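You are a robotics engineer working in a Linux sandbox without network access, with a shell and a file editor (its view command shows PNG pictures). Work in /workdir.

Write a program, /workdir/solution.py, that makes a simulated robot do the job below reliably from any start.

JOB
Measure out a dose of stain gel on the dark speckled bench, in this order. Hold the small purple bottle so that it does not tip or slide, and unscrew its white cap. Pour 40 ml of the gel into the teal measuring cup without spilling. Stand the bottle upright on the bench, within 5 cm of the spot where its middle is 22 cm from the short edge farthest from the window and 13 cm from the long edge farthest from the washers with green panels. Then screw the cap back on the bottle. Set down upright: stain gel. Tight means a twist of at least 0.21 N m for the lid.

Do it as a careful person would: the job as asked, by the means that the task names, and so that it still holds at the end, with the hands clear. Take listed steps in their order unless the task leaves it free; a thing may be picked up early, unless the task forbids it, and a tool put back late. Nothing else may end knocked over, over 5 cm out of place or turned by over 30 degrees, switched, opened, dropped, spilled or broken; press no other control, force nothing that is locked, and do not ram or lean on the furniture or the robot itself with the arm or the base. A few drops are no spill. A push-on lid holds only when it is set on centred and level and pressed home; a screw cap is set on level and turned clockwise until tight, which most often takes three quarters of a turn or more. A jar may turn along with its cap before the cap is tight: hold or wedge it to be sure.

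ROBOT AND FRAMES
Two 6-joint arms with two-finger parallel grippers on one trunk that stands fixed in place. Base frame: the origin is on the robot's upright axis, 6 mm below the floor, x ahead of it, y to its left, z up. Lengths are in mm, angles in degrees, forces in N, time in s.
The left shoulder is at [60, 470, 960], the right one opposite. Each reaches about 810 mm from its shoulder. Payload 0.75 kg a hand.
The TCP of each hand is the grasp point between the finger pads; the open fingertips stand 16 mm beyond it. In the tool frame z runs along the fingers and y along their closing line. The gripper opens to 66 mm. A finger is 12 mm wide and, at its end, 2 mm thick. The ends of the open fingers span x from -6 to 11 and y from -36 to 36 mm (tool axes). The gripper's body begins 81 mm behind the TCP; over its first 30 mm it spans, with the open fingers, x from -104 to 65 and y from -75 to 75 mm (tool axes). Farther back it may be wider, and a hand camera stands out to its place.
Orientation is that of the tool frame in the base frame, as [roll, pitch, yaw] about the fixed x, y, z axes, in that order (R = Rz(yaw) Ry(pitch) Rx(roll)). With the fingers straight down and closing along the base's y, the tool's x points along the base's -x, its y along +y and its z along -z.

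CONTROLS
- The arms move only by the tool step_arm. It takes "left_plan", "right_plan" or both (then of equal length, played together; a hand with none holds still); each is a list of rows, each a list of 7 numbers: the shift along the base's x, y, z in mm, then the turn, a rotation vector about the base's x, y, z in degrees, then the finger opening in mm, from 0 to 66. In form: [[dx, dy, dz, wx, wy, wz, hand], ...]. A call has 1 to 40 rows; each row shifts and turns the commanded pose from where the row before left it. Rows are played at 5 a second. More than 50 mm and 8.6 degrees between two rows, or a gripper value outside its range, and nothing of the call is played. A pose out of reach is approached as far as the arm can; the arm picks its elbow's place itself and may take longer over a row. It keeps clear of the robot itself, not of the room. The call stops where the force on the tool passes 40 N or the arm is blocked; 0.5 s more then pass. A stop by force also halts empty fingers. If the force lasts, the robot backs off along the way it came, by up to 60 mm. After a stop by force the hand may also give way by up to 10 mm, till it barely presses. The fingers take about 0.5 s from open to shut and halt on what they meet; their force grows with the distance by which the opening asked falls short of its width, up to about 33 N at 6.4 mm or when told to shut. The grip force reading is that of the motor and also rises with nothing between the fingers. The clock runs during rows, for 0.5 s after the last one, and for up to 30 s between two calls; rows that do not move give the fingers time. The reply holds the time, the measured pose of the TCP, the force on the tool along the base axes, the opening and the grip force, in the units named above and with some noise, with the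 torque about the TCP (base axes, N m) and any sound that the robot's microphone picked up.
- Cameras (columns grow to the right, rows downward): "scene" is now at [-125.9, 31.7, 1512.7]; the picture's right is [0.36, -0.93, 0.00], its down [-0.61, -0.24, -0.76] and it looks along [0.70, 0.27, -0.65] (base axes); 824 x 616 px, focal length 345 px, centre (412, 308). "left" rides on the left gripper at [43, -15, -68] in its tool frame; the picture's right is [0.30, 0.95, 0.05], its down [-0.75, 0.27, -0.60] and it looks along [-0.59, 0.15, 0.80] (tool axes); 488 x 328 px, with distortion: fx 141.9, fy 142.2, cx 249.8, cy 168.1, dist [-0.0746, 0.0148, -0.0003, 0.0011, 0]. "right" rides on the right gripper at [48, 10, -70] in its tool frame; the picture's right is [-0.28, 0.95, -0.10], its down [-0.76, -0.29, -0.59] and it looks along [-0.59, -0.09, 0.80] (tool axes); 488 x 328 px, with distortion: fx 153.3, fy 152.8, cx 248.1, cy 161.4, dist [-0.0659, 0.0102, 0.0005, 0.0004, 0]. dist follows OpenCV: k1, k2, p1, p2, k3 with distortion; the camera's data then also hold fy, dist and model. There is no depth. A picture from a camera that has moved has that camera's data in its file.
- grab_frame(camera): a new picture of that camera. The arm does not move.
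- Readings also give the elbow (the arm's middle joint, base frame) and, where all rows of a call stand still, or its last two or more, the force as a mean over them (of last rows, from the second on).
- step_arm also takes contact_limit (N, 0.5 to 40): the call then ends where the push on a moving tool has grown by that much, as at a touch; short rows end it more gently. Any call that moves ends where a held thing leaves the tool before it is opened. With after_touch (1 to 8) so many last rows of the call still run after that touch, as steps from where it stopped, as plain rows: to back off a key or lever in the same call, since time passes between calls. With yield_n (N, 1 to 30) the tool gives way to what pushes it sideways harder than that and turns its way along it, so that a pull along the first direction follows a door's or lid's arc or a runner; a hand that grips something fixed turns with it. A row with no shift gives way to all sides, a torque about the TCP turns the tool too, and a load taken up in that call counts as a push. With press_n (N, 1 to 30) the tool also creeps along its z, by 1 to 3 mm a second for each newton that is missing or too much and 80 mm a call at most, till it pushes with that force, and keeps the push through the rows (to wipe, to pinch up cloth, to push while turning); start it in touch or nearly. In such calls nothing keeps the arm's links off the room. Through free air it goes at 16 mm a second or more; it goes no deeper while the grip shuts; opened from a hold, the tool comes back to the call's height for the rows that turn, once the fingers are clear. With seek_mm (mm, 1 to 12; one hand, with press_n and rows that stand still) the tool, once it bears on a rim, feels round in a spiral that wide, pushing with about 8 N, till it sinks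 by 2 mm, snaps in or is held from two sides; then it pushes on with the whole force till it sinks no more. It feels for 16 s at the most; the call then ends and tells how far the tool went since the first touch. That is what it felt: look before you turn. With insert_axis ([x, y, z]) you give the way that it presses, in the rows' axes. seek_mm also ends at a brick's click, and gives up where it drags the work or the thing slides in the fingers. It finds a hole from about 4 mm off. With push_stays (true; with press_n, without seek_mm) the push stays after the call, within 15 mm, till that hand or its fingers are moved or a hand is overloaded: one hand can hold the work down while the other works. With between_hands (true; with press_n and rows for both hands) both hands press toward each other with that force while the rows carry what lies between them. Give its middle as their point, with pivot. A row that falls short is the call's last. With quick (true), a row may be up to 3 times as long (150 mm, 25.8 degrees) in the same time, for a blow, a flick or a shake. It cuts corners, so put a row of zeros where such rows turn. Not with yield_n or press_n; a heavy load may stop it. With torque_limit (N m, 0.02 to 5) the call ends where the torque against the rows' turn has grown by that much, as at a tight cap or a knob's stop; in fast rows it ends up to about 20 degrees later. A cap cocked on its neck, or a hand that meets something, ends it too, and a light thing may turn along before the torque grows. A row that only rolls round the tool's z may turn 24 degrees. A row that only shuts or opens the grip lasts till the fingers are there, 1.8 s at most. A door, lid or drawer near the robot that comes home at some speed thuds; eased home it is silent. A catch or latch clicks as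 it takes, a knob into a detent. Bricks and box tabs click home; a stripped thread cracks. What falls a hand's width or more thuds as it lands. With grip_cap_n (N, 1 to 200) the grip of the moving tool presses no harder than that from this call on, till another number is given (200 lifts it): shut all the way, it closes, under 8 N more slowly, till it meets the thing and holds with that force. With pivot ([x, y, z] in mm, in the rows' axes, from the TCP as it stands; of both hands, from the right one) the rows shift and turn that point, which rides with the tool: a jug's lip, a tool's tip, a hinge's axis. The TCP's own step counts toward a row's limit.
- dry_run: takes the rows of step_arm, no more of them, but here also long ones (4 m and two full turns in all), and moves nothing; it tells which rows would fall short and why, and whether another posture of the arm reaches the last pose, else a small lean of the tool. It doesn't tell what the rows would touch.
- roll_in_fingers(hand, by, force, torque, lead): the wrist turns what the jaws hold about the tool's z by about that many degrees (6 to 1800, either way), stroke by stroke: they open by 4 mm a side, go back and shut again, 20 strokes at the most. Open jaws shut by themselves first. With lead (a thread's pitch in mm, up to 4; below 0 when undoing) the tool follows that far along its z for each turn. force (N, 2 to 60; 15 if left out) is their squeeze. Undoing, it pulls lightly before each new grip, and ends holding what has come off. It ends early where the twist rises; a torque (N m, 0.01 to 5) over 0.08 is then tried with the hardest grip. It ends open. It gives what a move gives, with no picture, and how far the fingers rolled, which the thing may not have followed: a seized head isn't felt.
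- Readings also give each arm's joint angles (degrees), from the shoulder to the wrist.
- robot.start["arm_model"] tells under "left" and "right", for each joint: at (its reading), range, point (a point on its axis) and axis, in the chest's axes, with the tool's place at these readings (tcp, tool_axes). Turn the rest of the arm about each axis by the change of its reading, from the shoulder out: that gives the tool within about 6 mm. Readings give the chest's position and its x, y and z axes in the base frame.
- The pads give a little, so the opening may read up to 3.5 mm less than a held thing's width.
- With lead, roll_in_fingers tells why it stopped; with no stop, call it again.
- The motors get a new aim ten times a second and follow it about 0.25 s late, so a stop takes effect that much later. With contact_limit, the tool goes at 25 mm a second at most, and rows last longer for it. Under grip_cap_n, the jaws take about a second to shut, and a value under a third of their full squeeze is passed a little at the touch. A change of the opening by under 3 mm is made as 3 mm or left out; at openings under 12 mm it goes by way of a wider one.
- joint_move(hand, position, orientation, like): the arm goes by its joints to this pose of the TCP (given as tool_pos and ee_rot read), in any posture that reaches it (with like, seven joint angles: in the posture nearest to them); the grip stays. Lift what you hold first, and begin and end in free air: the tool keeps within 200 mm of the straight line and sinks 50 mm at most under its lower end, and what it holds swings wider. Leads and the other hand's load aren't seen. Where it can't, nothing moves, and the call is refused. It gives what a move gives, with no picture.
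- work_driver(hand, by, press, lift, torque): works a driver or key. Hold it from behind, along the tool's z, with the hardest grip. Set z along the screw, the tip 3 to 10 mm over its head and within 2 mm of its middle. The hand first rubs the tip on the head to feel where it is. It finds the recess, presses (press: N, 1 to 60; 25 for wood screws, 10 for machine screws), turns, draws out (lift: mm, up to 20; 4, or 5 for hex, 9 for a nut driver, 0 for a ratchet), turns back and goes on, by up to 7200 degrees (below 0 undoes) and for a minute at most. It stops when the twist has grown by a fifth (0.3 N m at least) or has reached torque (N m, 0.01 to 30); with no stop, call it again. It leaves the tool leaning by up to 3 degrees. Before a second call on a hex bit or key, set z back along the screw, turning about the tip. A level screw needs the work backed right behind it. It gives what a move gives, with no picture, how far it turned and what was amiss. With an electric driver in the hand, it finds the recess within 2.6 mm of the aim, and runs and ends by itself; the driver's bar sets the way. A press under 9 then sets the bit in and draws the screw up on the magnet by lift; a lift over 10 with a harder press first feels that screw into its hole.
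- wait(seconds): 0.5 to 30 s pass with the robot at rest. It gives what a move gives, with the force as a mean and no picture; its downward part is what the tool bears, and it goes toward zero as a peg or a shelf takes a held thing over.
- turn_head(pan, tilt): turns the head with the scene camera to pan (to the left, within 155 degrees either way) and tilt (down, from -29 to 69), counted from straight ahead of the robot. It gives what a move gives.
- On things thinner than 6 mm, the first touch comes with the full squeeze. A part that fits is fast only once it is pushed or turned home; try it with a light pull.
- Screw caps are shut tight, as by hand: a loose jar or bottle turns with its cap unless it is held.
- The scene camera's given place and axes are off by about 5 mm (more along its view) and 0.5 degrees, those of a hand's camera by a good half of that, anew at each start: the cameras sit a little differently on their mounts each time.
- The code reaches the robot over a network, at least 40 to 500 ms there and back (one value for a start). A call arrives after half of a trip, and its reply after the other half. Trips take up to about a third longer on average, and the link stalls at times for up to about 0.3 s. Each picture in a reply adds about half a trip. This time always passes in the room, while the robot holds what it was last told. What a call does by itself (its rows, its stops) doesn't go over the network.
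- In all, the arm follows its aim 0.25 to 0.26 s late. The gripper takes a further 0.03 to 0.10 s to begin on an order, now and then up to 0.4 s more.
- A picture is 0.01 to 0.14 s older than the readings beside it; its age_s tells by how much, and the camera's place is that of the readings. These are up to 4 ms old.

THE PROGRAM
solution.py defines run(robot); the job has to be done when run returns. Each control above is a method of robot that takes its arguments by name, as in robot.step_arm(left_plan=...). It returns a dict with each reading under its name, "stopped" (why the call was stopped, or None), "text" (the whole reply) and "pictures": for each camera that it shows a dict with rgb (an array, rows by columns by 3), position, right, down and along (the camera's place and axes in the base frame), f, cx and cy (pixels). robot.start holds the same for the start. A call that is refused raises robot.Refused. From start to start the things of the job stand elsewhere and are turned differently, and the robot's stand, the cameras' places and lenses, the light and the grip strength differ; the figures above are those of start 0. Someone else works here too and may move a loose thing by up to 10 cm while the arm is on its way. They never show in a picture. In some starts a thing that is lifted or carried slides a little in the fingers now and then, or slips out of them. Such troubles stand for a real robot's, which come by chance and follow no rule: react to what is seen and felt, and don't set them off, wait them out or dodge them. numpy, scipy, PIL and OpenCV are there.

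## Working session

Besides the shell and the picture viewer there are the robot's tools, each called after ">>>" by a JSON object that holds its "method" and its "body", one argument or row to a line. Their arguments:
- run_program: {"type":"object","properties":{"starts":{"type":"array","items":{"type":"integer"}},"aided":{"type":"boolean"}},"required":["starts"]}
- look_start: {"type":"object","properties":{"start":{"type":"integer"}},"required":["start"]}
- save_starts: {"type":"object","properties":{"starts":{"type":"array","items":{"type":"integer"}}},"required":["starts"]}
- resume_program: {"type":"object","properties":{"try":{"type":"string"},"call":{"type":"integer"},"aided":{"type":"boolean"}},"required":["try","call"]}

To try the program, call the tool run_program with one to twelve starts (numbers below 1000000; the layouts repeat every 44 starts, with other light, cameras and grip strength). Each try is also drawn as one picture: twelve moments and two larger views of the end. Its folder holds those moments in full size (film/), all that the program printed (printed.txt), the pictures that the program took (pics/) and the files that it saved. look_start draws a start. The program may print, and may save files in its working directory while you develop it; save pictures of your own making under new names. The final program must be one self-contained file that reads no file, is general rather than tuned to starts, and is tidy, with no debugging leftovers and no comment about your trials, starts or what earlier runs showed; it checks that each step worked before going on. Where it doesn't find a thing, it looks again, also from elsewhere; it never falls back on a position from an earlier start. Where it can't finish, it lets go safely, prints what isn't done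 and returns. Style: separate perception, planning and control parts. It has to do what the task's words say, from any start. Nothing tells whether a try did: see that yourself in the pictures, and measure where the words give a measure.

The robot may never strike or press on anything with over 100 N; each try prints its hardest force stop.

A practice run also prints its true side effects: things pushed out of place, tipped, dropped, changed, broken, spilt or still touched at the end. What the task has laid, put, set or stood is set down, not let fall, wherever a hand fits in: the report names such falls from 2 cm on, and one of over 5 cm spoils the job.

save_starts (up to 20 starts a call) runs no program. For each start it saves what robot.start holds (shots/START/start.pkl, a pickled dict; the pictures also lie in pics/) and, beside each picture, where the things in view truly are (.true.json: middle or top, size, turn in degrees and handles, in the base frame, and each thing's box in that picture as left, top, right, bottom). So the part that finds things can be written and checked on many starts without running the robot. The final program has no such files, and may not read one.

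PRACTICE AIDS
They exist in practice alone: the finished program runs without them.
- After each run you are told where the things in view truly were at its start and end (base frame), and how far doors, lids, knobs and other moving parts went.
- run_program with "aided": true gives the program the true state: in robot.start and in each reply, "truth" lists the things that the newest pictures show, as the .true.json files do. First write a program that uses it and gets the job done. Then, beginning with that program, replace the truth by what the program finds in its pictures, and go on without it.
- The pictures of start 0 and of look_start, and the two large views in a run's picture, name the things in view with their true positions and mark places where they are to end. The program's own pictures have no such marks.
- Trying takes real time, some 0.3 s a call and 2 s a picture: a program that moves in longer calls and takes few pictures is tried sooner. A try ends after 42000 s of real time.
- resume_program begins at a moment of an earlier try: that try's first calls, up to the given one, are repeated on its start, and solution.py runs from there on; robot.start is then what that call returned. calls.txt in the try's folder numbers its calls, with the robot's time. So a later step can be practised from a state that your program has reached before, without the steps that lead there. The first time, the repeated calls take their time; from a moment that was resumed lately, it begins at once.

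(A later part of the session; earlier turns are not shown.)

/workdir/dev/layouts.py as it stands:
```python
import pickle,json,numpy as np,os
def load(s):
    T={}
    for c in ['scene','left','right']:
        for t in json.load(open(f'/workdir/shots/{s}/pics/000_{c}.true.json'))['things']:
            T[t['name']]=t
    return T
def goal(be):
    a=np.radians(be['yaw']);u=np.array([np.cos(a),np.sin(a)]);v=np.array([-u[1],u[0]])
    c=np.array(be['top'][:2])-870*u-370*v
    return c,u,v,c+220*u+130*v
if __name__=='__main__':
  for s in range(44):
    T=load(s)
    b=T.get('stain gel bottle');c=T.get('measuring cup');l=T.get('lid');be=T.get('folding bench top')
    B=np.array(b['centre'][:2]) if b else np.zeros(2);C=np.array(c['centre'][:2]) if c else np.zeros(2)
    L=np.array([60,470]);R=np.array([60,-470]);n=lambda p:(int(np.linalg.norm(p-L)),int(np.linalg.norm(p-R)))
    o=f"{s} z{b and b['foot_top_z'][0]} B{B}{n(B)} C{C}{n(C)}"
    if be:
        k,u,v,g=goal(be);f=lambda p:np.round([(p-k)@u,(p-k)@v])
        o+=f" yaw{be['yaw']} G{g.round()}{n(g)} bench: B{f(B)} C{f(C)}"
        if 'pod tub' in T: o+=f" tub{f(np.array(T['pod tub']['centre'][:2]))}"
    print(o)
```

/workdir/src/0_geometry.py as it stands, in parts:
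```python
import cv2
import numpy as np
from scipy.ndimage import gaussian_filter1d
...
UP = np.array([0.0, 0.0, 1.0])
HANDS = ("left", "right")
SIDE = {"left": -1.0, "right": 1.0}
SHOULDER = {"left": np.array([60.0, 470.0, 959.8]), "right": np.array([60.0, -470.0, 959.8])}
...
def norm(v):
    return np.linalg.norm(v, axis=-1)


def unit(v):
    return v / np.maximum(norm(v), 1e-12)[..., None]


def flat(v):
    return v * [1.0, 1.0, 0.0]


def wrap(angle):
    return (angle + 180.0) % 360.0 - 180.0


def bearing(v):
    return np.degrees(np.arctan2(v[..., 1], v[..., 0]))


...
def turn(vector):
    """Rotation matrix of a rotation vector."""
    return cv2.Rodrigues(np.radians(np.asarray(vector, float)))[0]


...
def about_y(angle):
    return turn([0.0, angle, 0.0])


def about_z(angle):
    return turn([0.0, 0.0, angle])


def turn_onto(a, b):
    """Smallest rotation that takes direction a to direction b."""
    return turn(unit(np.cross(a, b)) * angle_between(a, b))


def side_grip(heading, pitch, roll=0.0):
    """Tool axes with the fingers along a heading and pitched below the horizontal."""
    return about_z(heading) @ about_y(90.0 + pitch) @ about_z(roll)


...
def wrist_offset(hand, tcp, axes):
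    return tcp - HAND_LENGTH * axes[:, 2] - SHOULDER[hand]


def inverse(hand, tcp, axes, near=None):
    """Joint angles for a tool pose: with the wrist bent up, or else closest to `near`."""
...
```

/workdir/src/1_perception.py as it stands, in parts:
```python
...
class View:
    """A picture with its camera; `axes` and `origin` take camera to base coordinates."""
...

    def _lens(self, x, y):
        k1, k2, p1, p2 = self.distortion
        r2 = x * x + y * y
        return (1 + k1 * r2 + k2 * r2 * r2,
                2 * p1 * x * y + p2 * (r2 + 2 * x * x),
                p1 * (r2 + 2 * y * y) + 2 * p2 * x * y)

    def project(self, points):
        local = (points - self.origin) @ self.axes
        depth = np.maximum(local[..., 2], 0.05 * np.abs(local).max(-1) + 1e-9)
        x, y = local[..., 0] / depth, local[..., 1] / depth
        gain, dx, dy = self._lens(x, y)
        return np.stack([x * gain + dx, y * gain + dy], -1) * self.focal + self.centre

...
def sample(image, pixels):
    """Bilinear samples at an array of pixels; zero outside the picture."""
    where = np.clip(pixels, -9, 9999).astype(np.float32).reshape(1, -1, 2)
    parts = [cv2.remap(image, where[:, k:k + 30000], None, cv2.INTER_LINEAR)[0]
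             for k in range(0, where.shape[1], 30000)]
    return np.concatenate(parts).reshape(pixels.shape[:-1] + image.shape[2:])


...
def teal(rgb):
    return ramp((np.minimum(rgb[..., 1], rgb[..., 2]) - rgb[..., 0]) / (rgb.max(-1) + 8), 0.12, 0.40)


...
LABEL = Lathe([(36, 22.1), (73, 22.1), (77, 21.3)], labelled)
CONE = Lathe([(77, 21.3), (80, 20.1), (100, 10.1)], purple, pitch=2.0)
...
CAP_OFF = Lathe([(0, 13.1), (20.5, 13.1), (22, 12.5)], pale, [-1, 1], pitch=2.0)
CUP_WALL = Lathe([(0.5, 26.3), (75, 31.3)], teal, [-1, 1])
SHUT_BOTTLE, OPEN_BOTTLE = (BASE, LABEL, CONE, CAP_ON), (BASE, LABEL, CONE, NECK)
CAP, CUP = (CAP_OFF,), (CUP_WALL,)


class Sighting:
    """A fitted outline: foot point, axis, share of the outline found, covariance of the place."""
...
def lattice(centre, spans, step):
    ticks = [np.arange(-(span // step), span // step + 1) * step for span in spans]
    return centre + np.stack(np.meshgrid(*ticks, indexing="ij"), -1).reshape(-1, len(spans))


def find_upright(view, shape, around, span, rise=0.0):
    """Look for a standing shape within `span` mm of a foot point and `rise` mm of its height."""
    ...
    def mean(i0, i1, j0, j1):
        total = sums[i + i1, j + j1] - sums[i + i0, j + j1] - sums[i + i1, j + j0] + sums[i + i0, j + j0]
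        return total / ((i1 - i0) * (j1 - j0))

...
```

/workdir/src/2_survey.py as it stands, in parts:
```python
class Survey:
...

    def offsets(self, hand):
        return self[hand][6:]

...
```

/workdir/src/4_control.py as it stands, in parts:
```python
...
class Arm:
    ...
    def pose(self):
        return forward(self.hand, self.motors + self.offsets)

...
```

```bash
cd /workdir && python - <<'E'
import re
p='src/0_geometry.py';s=open(p).read()
s=s.replace('import cv2\n','import copy\nimport itertools\nfrom collections import namedtuple\n\nimport cv2\n',1)
s=s.replace('SIDE = {','OTHER = {"left": "right", "right": "left"}\nSIDE = {',1)
s=s.rstrip('\n')+'\n'
open(p,'w').write(s)
p='src/1_perception.py';s=open(p).read()
s='\n\n'+s.lstrip('\n')
s=s.replace('''    def _lens(self''','''    def carried(self, tcp, axes):
        """This hand camera at another pose of its tool."""
        view = copy.copy(self)
        view.origin, view.axes = tcp + axes @ self.mount[0], axes @ self.mount[1]
        return view

    def _lens(self''',1)
s=s.replace('''CAP, CUP = (CAP_OFF,), (CUP_WALL,)
''','''CAP, CUP = (CAP_OFF,), (CUP_WALL,)
LIP, CAP_SEAT = 128.0, 109.5  # heights on the bottle of its mouth and of the shut cap's rim
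CUP_RIM, CUP_FLOOR, CUP_THICKNESS = 75.0, 2.5, 1.5
''',1)
s+='''

def find_clutter(view, corner, room, cup):
    """Points on the bench under the teal tub, which stands close to the work."""
    cells = corner + lattice(np.array([330.0, 330.0, 0.0]), [300, 300, 0], 15.0) @ room.T
    tops = cells + 40 * UP
    sight = unit(tops - view.origin)
    past_cup = norm(np.cross(sight, cup + CUP_RIM / 2 * UP - view.origin)) > 55
    return cells[past_cup & (teal(sample(view.smooth, view.project(tops))) > 0.6)]


def gel_level(view, cup):
    """Height at which the gel, or the bare floor, meets the cup's far wall; None if that is hidden."""
    far = unit(flat(cup.foot - view.origin))
    angles, heights = np.radians(np.arange(-32, 33, 2)), np.arange(-4.0, 50.0, 0.2)
    outward = np.outer(np.cos(angles), far) + np.outer(np.sin(angles), np.cross(UP, far))
    radii = CUP_WALL.radius(heights) - CUP_THICKNESS
    wall = cup.foot + heights[:, None, None] * cup.axis + radii[:, None, None] * outward
    mouth = cup.foot + CUP_RIM * cup.axis
    entry = view.origin + (wall - view.origin) * (mouth[2] - view.origin[2]) / (wall[..., 2:] - view.origin[2])
    visible = norm(entry - mouth) < CUP_WALL.radius(CUP_RIM) - CUP_THICKNESS - 1.5
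    colours = sample(view.rgb.astype(np.float32), view.project(wall))
    slopes = np.ma.array(gaussian_filter1d(colours, 4, axis=0, order=1), mask=np.dstack([~visible] * 3))
    change = norm(np.ma.median(slopes, axis=1).filled(0.0)) * (visible.sum(1) > 8)
    peaks = (change >= np.roll(change, 1)) & (change > np.roll(change, -1)) & (np.roll(change, 2) > 0)
    peaks &= change > max(0.6 * change.max(), 4 * np.median(change[heights > 5]))
    return heights[peaks].max() if peaks.any() else None


def cup_volume(level):
    """Millilitres in the cup up to a height."""
    radius = CUP_WALL.radius((level + CUP_FLOOR) / 2) - CUP_THICKNESS
    return max(np.pi * radius ** 2 * (level - CUP_FLOOR) / 1000, 0.0)
'''
open(p,'w').write(s)
p='src/2_survey.py';s=open(p).read()
s=s.replace('''    def offsets(self, hand):''','''    def place(self, name):
        return np.append(self[name], self.height) if name in self.slots else None

    def forget(self, name):
        """Count later sightings of this thing as those of a new place."""
        self.slots.pop(name, None)

    def offsets(self, hand):''',1)
open(p,'w').write(s)
E
cat > src/3_planning.py <<'E'


# =============================================================================
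# Planning
# =============================================================================

GOAL = np.array([220.0, 130.0, 0.0])  # from the bench's corner, along its long and its short edge
BODY_GRIP, BODY_PITCH, CAP_GRIP = 67.0, 10.0, 121.0
OPEN, AJAR = 66.0, 48.0
CARRY_LIFT, POUR_HEIGHT = 100.0, 112.0
LOOK_TILT, PEEK_TILT, LAST_TILT = 42.0, 68.0, 120.0

Load = namedtuple("Load", "foot axis")  # a held thing, in the tool frame
Pose = namedtuple("Pose", "cost tcp axes")
Hold = namedtuple("Hold", "cost foot heading low high")  # the holder's heading, the turner's range
USUAL_LOAD = Load(-BODY_GRIP * UP @ side_grip(0.0, BODY_PITCH), UP @ side_grip(0.0, BODY_PITCH))


def cheapest(plans):
    return min(plans, key=lambda plan: plan.cost)


def posts_at(feet, radius, height):
    """Upright cylinders as rows of (x, y, top, radius)."""
    feet = np.reshape(feet, (-1, 3))
    return np.column_stack([feet + height * UP, np.full(len(feet), radius)])


def finger_spheres(opening):
    finger = np.array([[2, 1, 8, 9], [0, 7, -20, 14], [0, 12, -50, 20], [0, 17, -88, 26]]) + [0, opening / 2, 0, 0]
    return np.vstack([finger, finger * [1, -1, 1, 1]])


def hand_spheres(hand, opening):
    """Spheres that cover a gripper, as rows of (tool x, y, z, radius)."""
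    body = [[0, 0, -115, 38], [0, 0, -165, 38], [0, 0, -215, 38], [-68, 0, -105, 40], [45, 14 * SIDE[hand], -80, 24]]
    return np.vstack([finger_spheres(opening), body])


def bottle_spheres(load):
    heights, radii = [8, 24, 40, 56, 72, 88, 104, 120], [23, 23, 23, 23, 22, 16, 13, 12]
    return np.column_stack([load.foot + np.outer(heights, load.axis), radii])


def clearance(spheres, tcp, axes, posts):
    centres = (tcp + spheres[:, :3] @ axes.T)[:, None]
    beside = np.maximum(norm(centres[..., :2] - posts[:, :2]) - posts[:, 3], 0.0)
    above = np.maximum(centres[..., 2] - posts[:, 2], 0.0)
    return (np.hypot(beside, above) - spheres[:, 3:]).min()


def excess(value, easy, limit):
    """0 up to the easy value, 1 at the limit, and steeply more beyond it."""
    return max((value - easy) / (limit - easy), 0.0) ** 4


def strain(hand, tcp, axes, posts, opening=OPEN):
    """How awkward a pose is: below 1 it can be used."""
    q, wrist = inverse(hand, tcp, axes), wrist_offset(hand, tcp, axes)
    return (excess(norm(wrist), 520, 594) + excess(norm(flat(wrist)), 230, 120)
            + excess(abs(q[3]), 110, 166) + excess(abs(q[5]), 120, 166)
            + excess(q[4], -26, -9) + excess(q[4], -70, -100)
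            + excess(clearance(hand_spheres(hand, opening), tcp, axes, posts), 30, 2))


def body_grip(foot, heading, back=0.0, lift=0.0):
    return foot + about_z(heading) @ [-back, 0.0, BODY_GRIP + lift], side_grip(heading, BODY_PITCH)


def cap_grip(foot, heading, back=0.0, lift=0.0):
    return foot + about_z(heading) @ [-back, 0.0, CAP_GRIP + lift], side_grip(heading, 0.0)


def hover(hand, tcp, axes, height):
    """Joint angles at an easy reach, from which the hand can come down to a pose."""
    wrist = flat(wrist_offset(hand, tcp, axes))
    nearer = unit(wrist) * min(490.0 - norm(wrist), 0.0)
    return inverse(hand, flat(tcp) + nearer + height * UP, axes)


def headings_around(hand, foot, width):
    return bearing(foot - SHOULDER[hand]) + np.arange(-width, width + 1, 5.0)


def grasp_costs(hand, foot, posts):
    """Headings from which a hand might take the bottle's body, and how awkward each is."""
    headings = headings_around(hand, foot, 65)
    return headings, np.array([max(strain(hand, *body_grip(foot, h, back, lift), posts)
                                   for back, lift in ((0, 0), (55, 5), (0, 40))) for h in headings])


def plan_grasp(hand, foot, posts):
    headings, costs = grasp_costs(hand, foot, posts)
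    costs = costs + 1e-4 * np.abs(headings - headings.mean())
    return Hold(costs.min(), foot, headings[costs.argmin()], None, None)


def plan_hold(holder, foot, posts):
    """How one hand holds the bottle while the other swings round its cap."""
    turner, side = OTHER[holder], SIDE[holder]
    holds, hold_costs = grasp_costs(holder, foot, posts)
    turns = headings_around(turner, foot, 50)
    turn_costs = [strain(turner, *cap_grip(foot, h), posts, AJAR) for h in turns]
    plans = []
    for low, high in itertools.combinations(range(len(turns)), 2):
        sweep = turns[high] - turns[low]
        if 19 < sweep < 66:
            narrowest = side * (holds - turns[high if side > 0 else low])
            costs = (hold_costs + max(turn_costs[low:high + 1]) + 0.5 * (20 / sweep) ** 2
                     + (np.maximum(100 - narrowest, 0) / 28) ** 4 + (np.maximum(narrowest - 100, 0) / 50) ** 4)
            plans.append(Hold(costs.min(), foot, holds[costs.argmin()], turns[low], turns[high]))
    return cheapest(plans)


def plan_goal_hold(holder, goal, posts):
    """The best hold at the goal or a little beside it."""
    shifts = [np.zeros(3)] + [about_z(a) @ [r, 0, 0] for r in (14.0, 28.0) for a in range(0, 360, 45)]
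    holds = [plan_hold(holder, goal + shift, posts) for shift in shifts]
    return cheapest(h._replace(cost=h.cost + (norm(h.foot - goal) / 50) ** 2) for h in holds)


def plan_work_hold(holder, corner, room, posts):
    """The best hold anywhere on the free end of the bench."""
    feet = corner + lattice(np.array([135.0, 135.0, 0.0]), [90, 90, 0], 45.0) @ room.T
    free = [foot for foot in feet if (norm(foot[:2] - posts[:, :2]) - posts[:, 3]).min() > 50]
    return cheapest(plan_hold(holder, foot, posts) for foot in free)


def survey_poses(hand, foot, posts):
    """Joint angles from which a hand's camera sees the bottle and the room in several ways."""
    stations = [(0, 5, 0, 140, 220), (20, 15, -70, 90, 180), (25, 22, 0, 90, 155),
                (0, 10, 0, 110, 170), (-25, 22, 0, 90, 155), (-20, 15, 70, 90, 180)]

    def poses(skew, retreat):
        middle = bearing(foot - SHOULDER[hand]) + skew
        origin = foot - about_z(middle) @ [retreat, 0.0, 0.0]
        return [(origin + about_z(middle + aside) @ [-back, 0.0, height], side_grip(middle + aside, pitch, roll))
                for aside, pitch, roll, back, height in stations]

    def cost(choice):
        return max(strain(hand, *pose, posts) for pose in poses(*choice)) + abs(choice[0]) / 200 + choice[1] / 300

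    choices = itertools.product(SIDE[hand] * np.array([0, -20, -40, 20, 40]), range(0, 400, 30))
    return [inverse(hand, *pose) for pose in poses(*min(choices, key=cost))]


def upright_pose(load, foot, heading):
    """Tool pose that stands a held thing on a point."""
    axes = side_grip(heading, 0.0)
    axes = turn_onto(axes @ load.axis, UP) @ axes
    return foot - axes @ load.foot, axes


def roll_to_tilt(hand, axes, load, tilt):
    """Roll about the tool's z that tilts the held bottle outward, this far from the vertical."""
    up = UP @ axes
    cos = (np.cos(np.radians(tilt)) - up[2] * load.axis[2]) / (norm(up[:2]) * norm(load.axis[:2]))
    return wrap(bearing(up) - bearing(load.axis) + SIDE[hand] * np.degrees(np.arccos(np.clip(cos, -1, 1))))


def tilted(hand, axes, load, tilt):
    return axes @ about_z(roll_to_tilt(hand, axes, load, tilt))


def pour_pose(hand, axes, load, cup):
    """Pose at the resting tilt from which a roll alone pours into the middle of the cup."""
    level = tilted(hand, axes, load, 88.0)
    lip = cup + POUR_HEIGHT * UP - 7.0 * level @ load.axis
    return lip - level @ (load.foot + LIP * load.axis), tilted(hand, axes, load, PEEK_TILT)


def plan_pour(hand, load, cup, posts):
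    plans = []
    for heading, pitch in itertools.product(headings_around(hand, cup, 50), (3.0, 9.0, 15.0)):
        tcp, axes = pour_pose(hand, side_grip(heading, pitch), load, cup)
        cost = max(strain(hand, tcp + lift * UP, tilted(hand, axes, load, tilt), posts, 42.0)
                   for lift, tilt in ((50, PEEK_TILT), (0, PEEK_TILT), (0, 105.0)))
        inward = SIDE[hand] * wrap(heading - bearing(cup - SHOULDER[hand]))
        plans.append(Pose(cost + abs(inward + 12) / 200 + pitch / 300, tcp, axes))
    return cheapest(plans)


def sight_cost(view, tcp, axes, load, cup, depth):
    """How badly a hand camera sees the whole cup, and its far wall down to a height."""
    ring = np.array([about_z(a)[0] for a in range(0, 360, 30)])
    outline = np.vstack([cup + z * UP + CUP_WALL.radius(z) * ring for z in (0.0, CUP_RIM)])
    pixels = view.project(outline)
    margin = np.minimum(pixels, np.array(view.rgb.shape[1::-1]) - pixels).min() / view.focal[0]
    spheres = np.vstack([bottle_spheres(load), finger_spheres(42.0)])
    centres = tcp + spheres[:, :3] @ axes.T - view.origin
    free = (norm(np.cross(unit(outline - view.origin)[:, None], centres)) - spheres[:, 3]).min()
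    eye, wall = view.origin - cup, cup + 26.0 * unit(flat(cup - view.origin))
    lowest = CUP_RIM - 55.0 * (eye[2] - CUP_RIM) / max(norm(flat(eye)) - 30.0, 1.0)
    blur = 1.0 / norm(view.project(wall + 21 * UP) - view.project(wall + 20 * UP))
    return excess(margin, 0.14, -0.03) + excess(free, 8, -2) + excess(lowest, depth - 14, depth + 6) + blur / 4


def plan_peek(hand, view, load, cup, posts, near, tilt, depth):
    """Pose from which the pouring hand's camera looks past its tilted bottle into the cup."""
    sights = []
    for pitch in (8.0, 16.0, 23.0, 30.0, 37.0):
        axes = tilted(hand, side_grip(0.0, pitch), load, tilt)
        for aside, rise, reach in itertools.product(range(34, 59, 6), (0, 8, 16), (165, 190, 220, 255)):
            sight = axes @ turn([SIDE[hand] * aside, 0, 0]) @ about_y(-rise)[:, 2]
            tcp = cup + 30 * UP - reach * sight - axes @ view.mount[0]
            cost = sight_cost(view.carried(tcp, axes), tcp, axes, load, cup, depth)
            sights.append(Pose(cost + excess(clearance(bottle_spheres(load), tcp, axes, posts), 40, 10), tcp, axes))
    plans = []
    for sight in sorted(sights, key=lambda pose: pose.cost)[:50]:
        for heading in headings_around(hand, cup, 40):
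            tcp, axes = cup + about_z(heading) @ (sight.tcp - cup), about_z(heading) @ sight.axes
            detour = np.abs(inverse(hand, tcp, axes) - near).max() / 400
            plans.append(Pose(sight.cost + strain(hand, tcp, axes, posts, 42.0) + detour, tcp, axes))
    return cheapest(plans)


def retained_volume(tilt):
    """Millilitres that the bottle can keep at a tilt; the gel stands a little above the lip."""
    heights = np.arange(2.5, LIP, 1.0)
    radii = np.interp(heights, *np.vstack([LABEL.profile[:2], CONE.profile]).T) - 1.2
    slope = np.radians(90.0 - tilt)
    surface = np.clip(((LIP - heights) * np.tan(slope) - radii[-1] + 2.5 / np.cos(slope)) / radii, -1, 1)
    return (radii ** 2 * (np.arccos(-surface) + surface * np.sqrt(1 - surface ** 2))).sum() / 1000


def next_tilt(tilt, amount):
    """The tilt that lets at most this many more millilitres out than the last one did."""
    tilts = np.arange(LAST_TILT, 20.0, -0.5)
    return float(np.interp(retained_volume(tilt) - amount, [retained_volume(t) for t in tilts], tilts))
E
cd dev && cat > t_plan.py <<'E'
from lib import *
import layouts
print([(t,round(retained_volume(t))) for t in (30,50,60,68,75,79,82,85,88,91,94,97,100,105,110)])
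L={l['n']:l for l in pickle.load(open(glob.glob('/workdir/runs/012*/log.pkl')[0],'rb'))}
for n in (19,41,61):
    l=L[n];v=View(l['cam'],l['r']['pictures'][l['cam']],l['rd']);v.origin,v.axes=l['origin'],l['axes']
    s=find_upright(v,CUP,np.array([628.2,-8.9,886.7]),20,6);z=gel_level(v,s);print(z,cup_volume(z))
def world(s):
    T=layouts.load(s);be=T.get('folding bench top');z=T['stain gel bottle']['foot_top_z'][0]
    B,C=(np.r_[T[n]['centre'][:2],z] for n in ('stain gel bottle','measuring cup'))
    if be: room=about_z(be['yaw']);corner=np.r_[be['top'][:2],z]-room@[900,400,0]
    else: room=about_z({11:-84,39:-90}[s]);corner=np.array({11:[290,-290,z],39:[285,-280,z]}[s])
    return T,B,C,room,corner
if __name__=='__main__':
  for s in map(int,sys.argv[1:]) if sys.argv[1:] else range(44):
    T,B,C,room,corner=world(s);st=pickle.load(open(f'/workdir/shots/{s}/start.pkl','rb'));t0=time.time()
    V={c:View(c,st['pictures'][c],st) for c in ('scene',)+HANDS}
    cl=find_clutter(V['scene'],corner,room,C);posts=np.vstack([posts_at(C,33,75),posts_at(cl,11,48)]);G=corner+room@GOAL
    o=[]
    for h in HANDS:
        p=plan_pour(h,USUAL_LOAD,C,posts)
        if p.cost>3: continue
        q=inverse(h,p.tcp,p.axes);k=plan_peek(h,V[h],USUAL_LOAD,C,posts,q,PEEK_TILT,0);g=plan_goal_hold(h,G,posts);b=plan_hold(h,B,posts)
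        o.append(f"{h[0]} f{V[h].focal[0]:.0f} pour {p.cost:.2f} peek {k.cost:.2f}/{strain(h,k.tcp,k.axes,posts,42):.2f} goal {g.cost:.2f} d{norm(g.foot-G):.0f} sw{g.high-g.low:.0f} start {min(b.cost,99):.2f}"+(f" work {plan_work_hold(h,corner,room,posts).cost:.2f}" if b.cost>.6 else ''))
    print(s,len(cl),' | '.join(o))
E
time python t_plan.py
```

```text
[(30, 125), (50, 124), (60, 123), (68, 120), (75, 108), (79, 94), (82, 79), (85, 63), (88, 47), (91, 31), (94, 17), (97, 7), (100, 2), (105, 0), (110, 0)]
2.600000000000006 0.19537033481966606
7.800000000000011 10.500044347349853
15.400000000000016 26.078445940535612
0 46 l f142 pour 0.36 peek 0.94/0.10 goal 0.10 d0 sw60 start 0.05 | r f153 pour 0.31 peek 0.84/0.04 goal 0.17 d0 sw40 start 0.05
1 91 r f147 pour 0.27 peek 0.59/0.02 goal 0.09 d0 sw50 start 0.05
2 92 l f160 pour 0.77 peek 1.99/0.94 goal 0.05 d0 sw65 start 0.96 work 0.05 | r f135 pour 0.17 peek 0.47/0.03 goal 0.05 d0 sw65 start 1.03 work 0.05
3 92 l f162 pour 0.93 peek 1.08/0.13 goal 0.05 d0 sw65 start 0.05 | r f149 pour 0.15 peek 0.43/0.00 goal 0.08 d0 sw60 start 0.05
4 98 l f159 pour 0.26 peek 0.57/0.01 goal 0.05 d0 sw65 start 0.05
5 99 r f140 pour 0.13 peek 0.40/0.00 goal 0.18 d0 sw40 start 0.10
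6 53 l f137 pour 0.24 peek 0.61/0.00 goal 0.05 d0 sw65 start 0.08
7 70 l f151 pour 0.28 peek 0.66/0.00 goal 0.07 d0 sw55 start 0.05
8 80 l f145 pour 0.96 peek 1.44/0.49 goal 0.07 d0 sw55 start 0.05 | r f165 pour 0.23 peek 0.59/0.00 goal 0.05 d0 sw65 start 0.05
9 22 l f226 pour 1.54 peek 2.28/0.79 goal 0.07 d0 sw60 start 0.05 | r f122 pour 0.15 peek 0.47/0.00 goal 0.05 d0 sw65 start 0.05
10 84 l f160 pour 0.30 peek 0.61/0.01 goal 0.05 d0 sw65 start 3.37 work 0.05
11 50 r f158 pour 0.13 peek 0.45/0.00 goal 261.49 d28 sw20 start 99.00 work 17.97
12 90 l f147 pour 0.16 peek 0.58/0.00 goal 0.05 d0 sw65 start 0.10
13 93 r f153 pour 0.13 peek 0.36/0.00 goal 1.49 d28 sw20 start 4.23 work 0.05
14 101 r f143 pour 0.25 peek 0.59/0.01 goal 0.05 d0 sw65 start 0.05
15 104 r f167 pour 0.17 peek 0.44/0.02 goal 0.28 d14 sw40 start 0.05
16 59 l f134 pour 0.27 peek 0.42/0.02 goal 0.08 d0 sw60 start 0.78 work 0.05
17 102 l f168 pour 0.31 peek 0.75/0.08 goal 0.16 d14 sw55 start 0.05 | r f140 pour 1.33 peek 1.42/0.40 goal 0.11 d0 sw50 start 0.06
18 95 l f147 pour 0.31 peek 0.52/0.00 goal 0.05 d0 sw65 start 0.26 | r f127 pour 2.71 peek 1.66/1.02 goal 0.05 d0 sw65 start 0.07
19 45 l f184 pour 0.31 peek 0.73/0.01 goal 0.12 d0 sw55 start 0.05 | r f143 pour 0.17 peek 0.41/0.00 goal 0.09 d0 sw60 start 0.05
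20 72 l f168 pour 0.42 peek 1.74/0.68 goal 0.13 d0 sw45 start 0.05 | r f160 pour 0.13 peek 0.46/0.01 goal 0.55 d28 sw35 start 0.05
21 105 l f168 pour 0.73 peek 1.11/0.22 goal 0.25 d14 sw60 start 1.11 work 0.05 | r f152 pour 0.13 peek 0.43/0.00 goal 0.27 d14 sw40 start 1.17 work 0.05
22 61 l f180 pour 0.29 peek 0.49/0.02 goal 0.05 d0 sw65 start 0.09
23 110 r f134 pour 0.13 peek 0.42/0.00 goal 9.13 d28 sw20 start 0.25
24 55 l f118 pour 0.13 peek 0.41/0.00 goal 0.06 d0 sw60 start 0.05 | r f161 pour 2.90 peek 2.68/1.83 goal 0.05 d0 sw65 start 0.05
25 64 l f157 pour 0.18 peek 0.52/0.00 goal 0.06 d0 sw65 start 0.05 | r f152 pour 0.15 peek 0.41/0.01 goal 0.05 d0 sw65 start 0.05
26 9 r f155 pour 0.13 peek 0.42/0.00 goal 0.05 d0 sw65 start 0.05
27 82 r f129 pour 0.16 peek 0.42/0.00 goal 0.05 d0 sw65 start 0.07
28 100 r f134 pour 0.14 peek 0.40/0.00 goal 0.52 d14 sw30 start 0.05
29 115 r f147 pour 0.31 peek 0.76/0.07 goal 0.22 d14 sw50 start 14.39 work 0.05
30 95 r f181 pour 0.25 peek 0.81/0.08 goal 0.66 d28 sw30 start 0.18
31 62 l f133 pour 0.57 peek 0.99/0.06 goal 0.05 d0 sw65 start 0.05 | r f139 pour 0.16 peek 0.49/0.00 goal 0.05 d0 sw65 start 0.05
32 88 l f139 pour 0.13 peek 0.42/0.00 goal 0.05 d0 sw65 start 0.10 | r f136 pour 0.31 peek 0.77/0.04 goal 0.05 d0 sw65 start 0.05
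33 110 r f151 pour 0.13 peek 0.38/0.00 goal 0.32 d14 sw35 start 4.74 work 0.05
34 81 l f150 pour 0.24 peek 0.80/0.06 goal 0.05 d0 sw65 start 1.40 work 0.05 | r f162 pour 0.29 peek 0.97/0.11 goal 0.05 d0 sw65 start 1.05 work 0.05
35 70 l f142 pour 0.13 peek 0.39/0.00 goal 0.32 d14 sw35 start 0.05
36 28 l f146 pour 0.17 peek 0.50/0.01 goal 0.18 d14 sw50 start 0.05 | r f139 pour 0.50 peek 1.03/0.20 goal 0.06 d0 sw60 start 0.05
37 103 r f143 pour 0.25 peek 0.53/0.04 goal 0.11 d0 sw50 start 0.05
38 65 l f176 pour 0.14 peek 0.56/0.01 goal 0.06 d0 sw60 start 0.05 | r f132 pour 0.27 peek 0.56/0.03 goal 0.05 d0 sw65 start 0.05
39 80 r f154 pour 0.13 peek 0.43/0.00 goal 242.63 d28 sw20 start 99.00 work 15.35
40 99 l f197 pour 0.13 peek 0.58/0.03 goal 0.05 d0 sw65 start 0.05
41 62 r f157 pour 0.13 peek 0.42/0.00 goal 65.81 d28 sw20 start 99.00 work 0.40
42 94 l f134 pour 2.07 peek 1.27/0.24 goal 1.69 d28 sw55 start 5.34 work 0.05 | r f144 pour 0.14 peek 0.38/0.00 goal 1.84 d28 sw30 start 9.20 work 0.05
43 45 l f155 pour 0.32 peek 0.83/0.08 goal 0.14 d0 sw45 start 0.05
real	0m46.065s
user	0m46.170s
sys	0m0.139s
```

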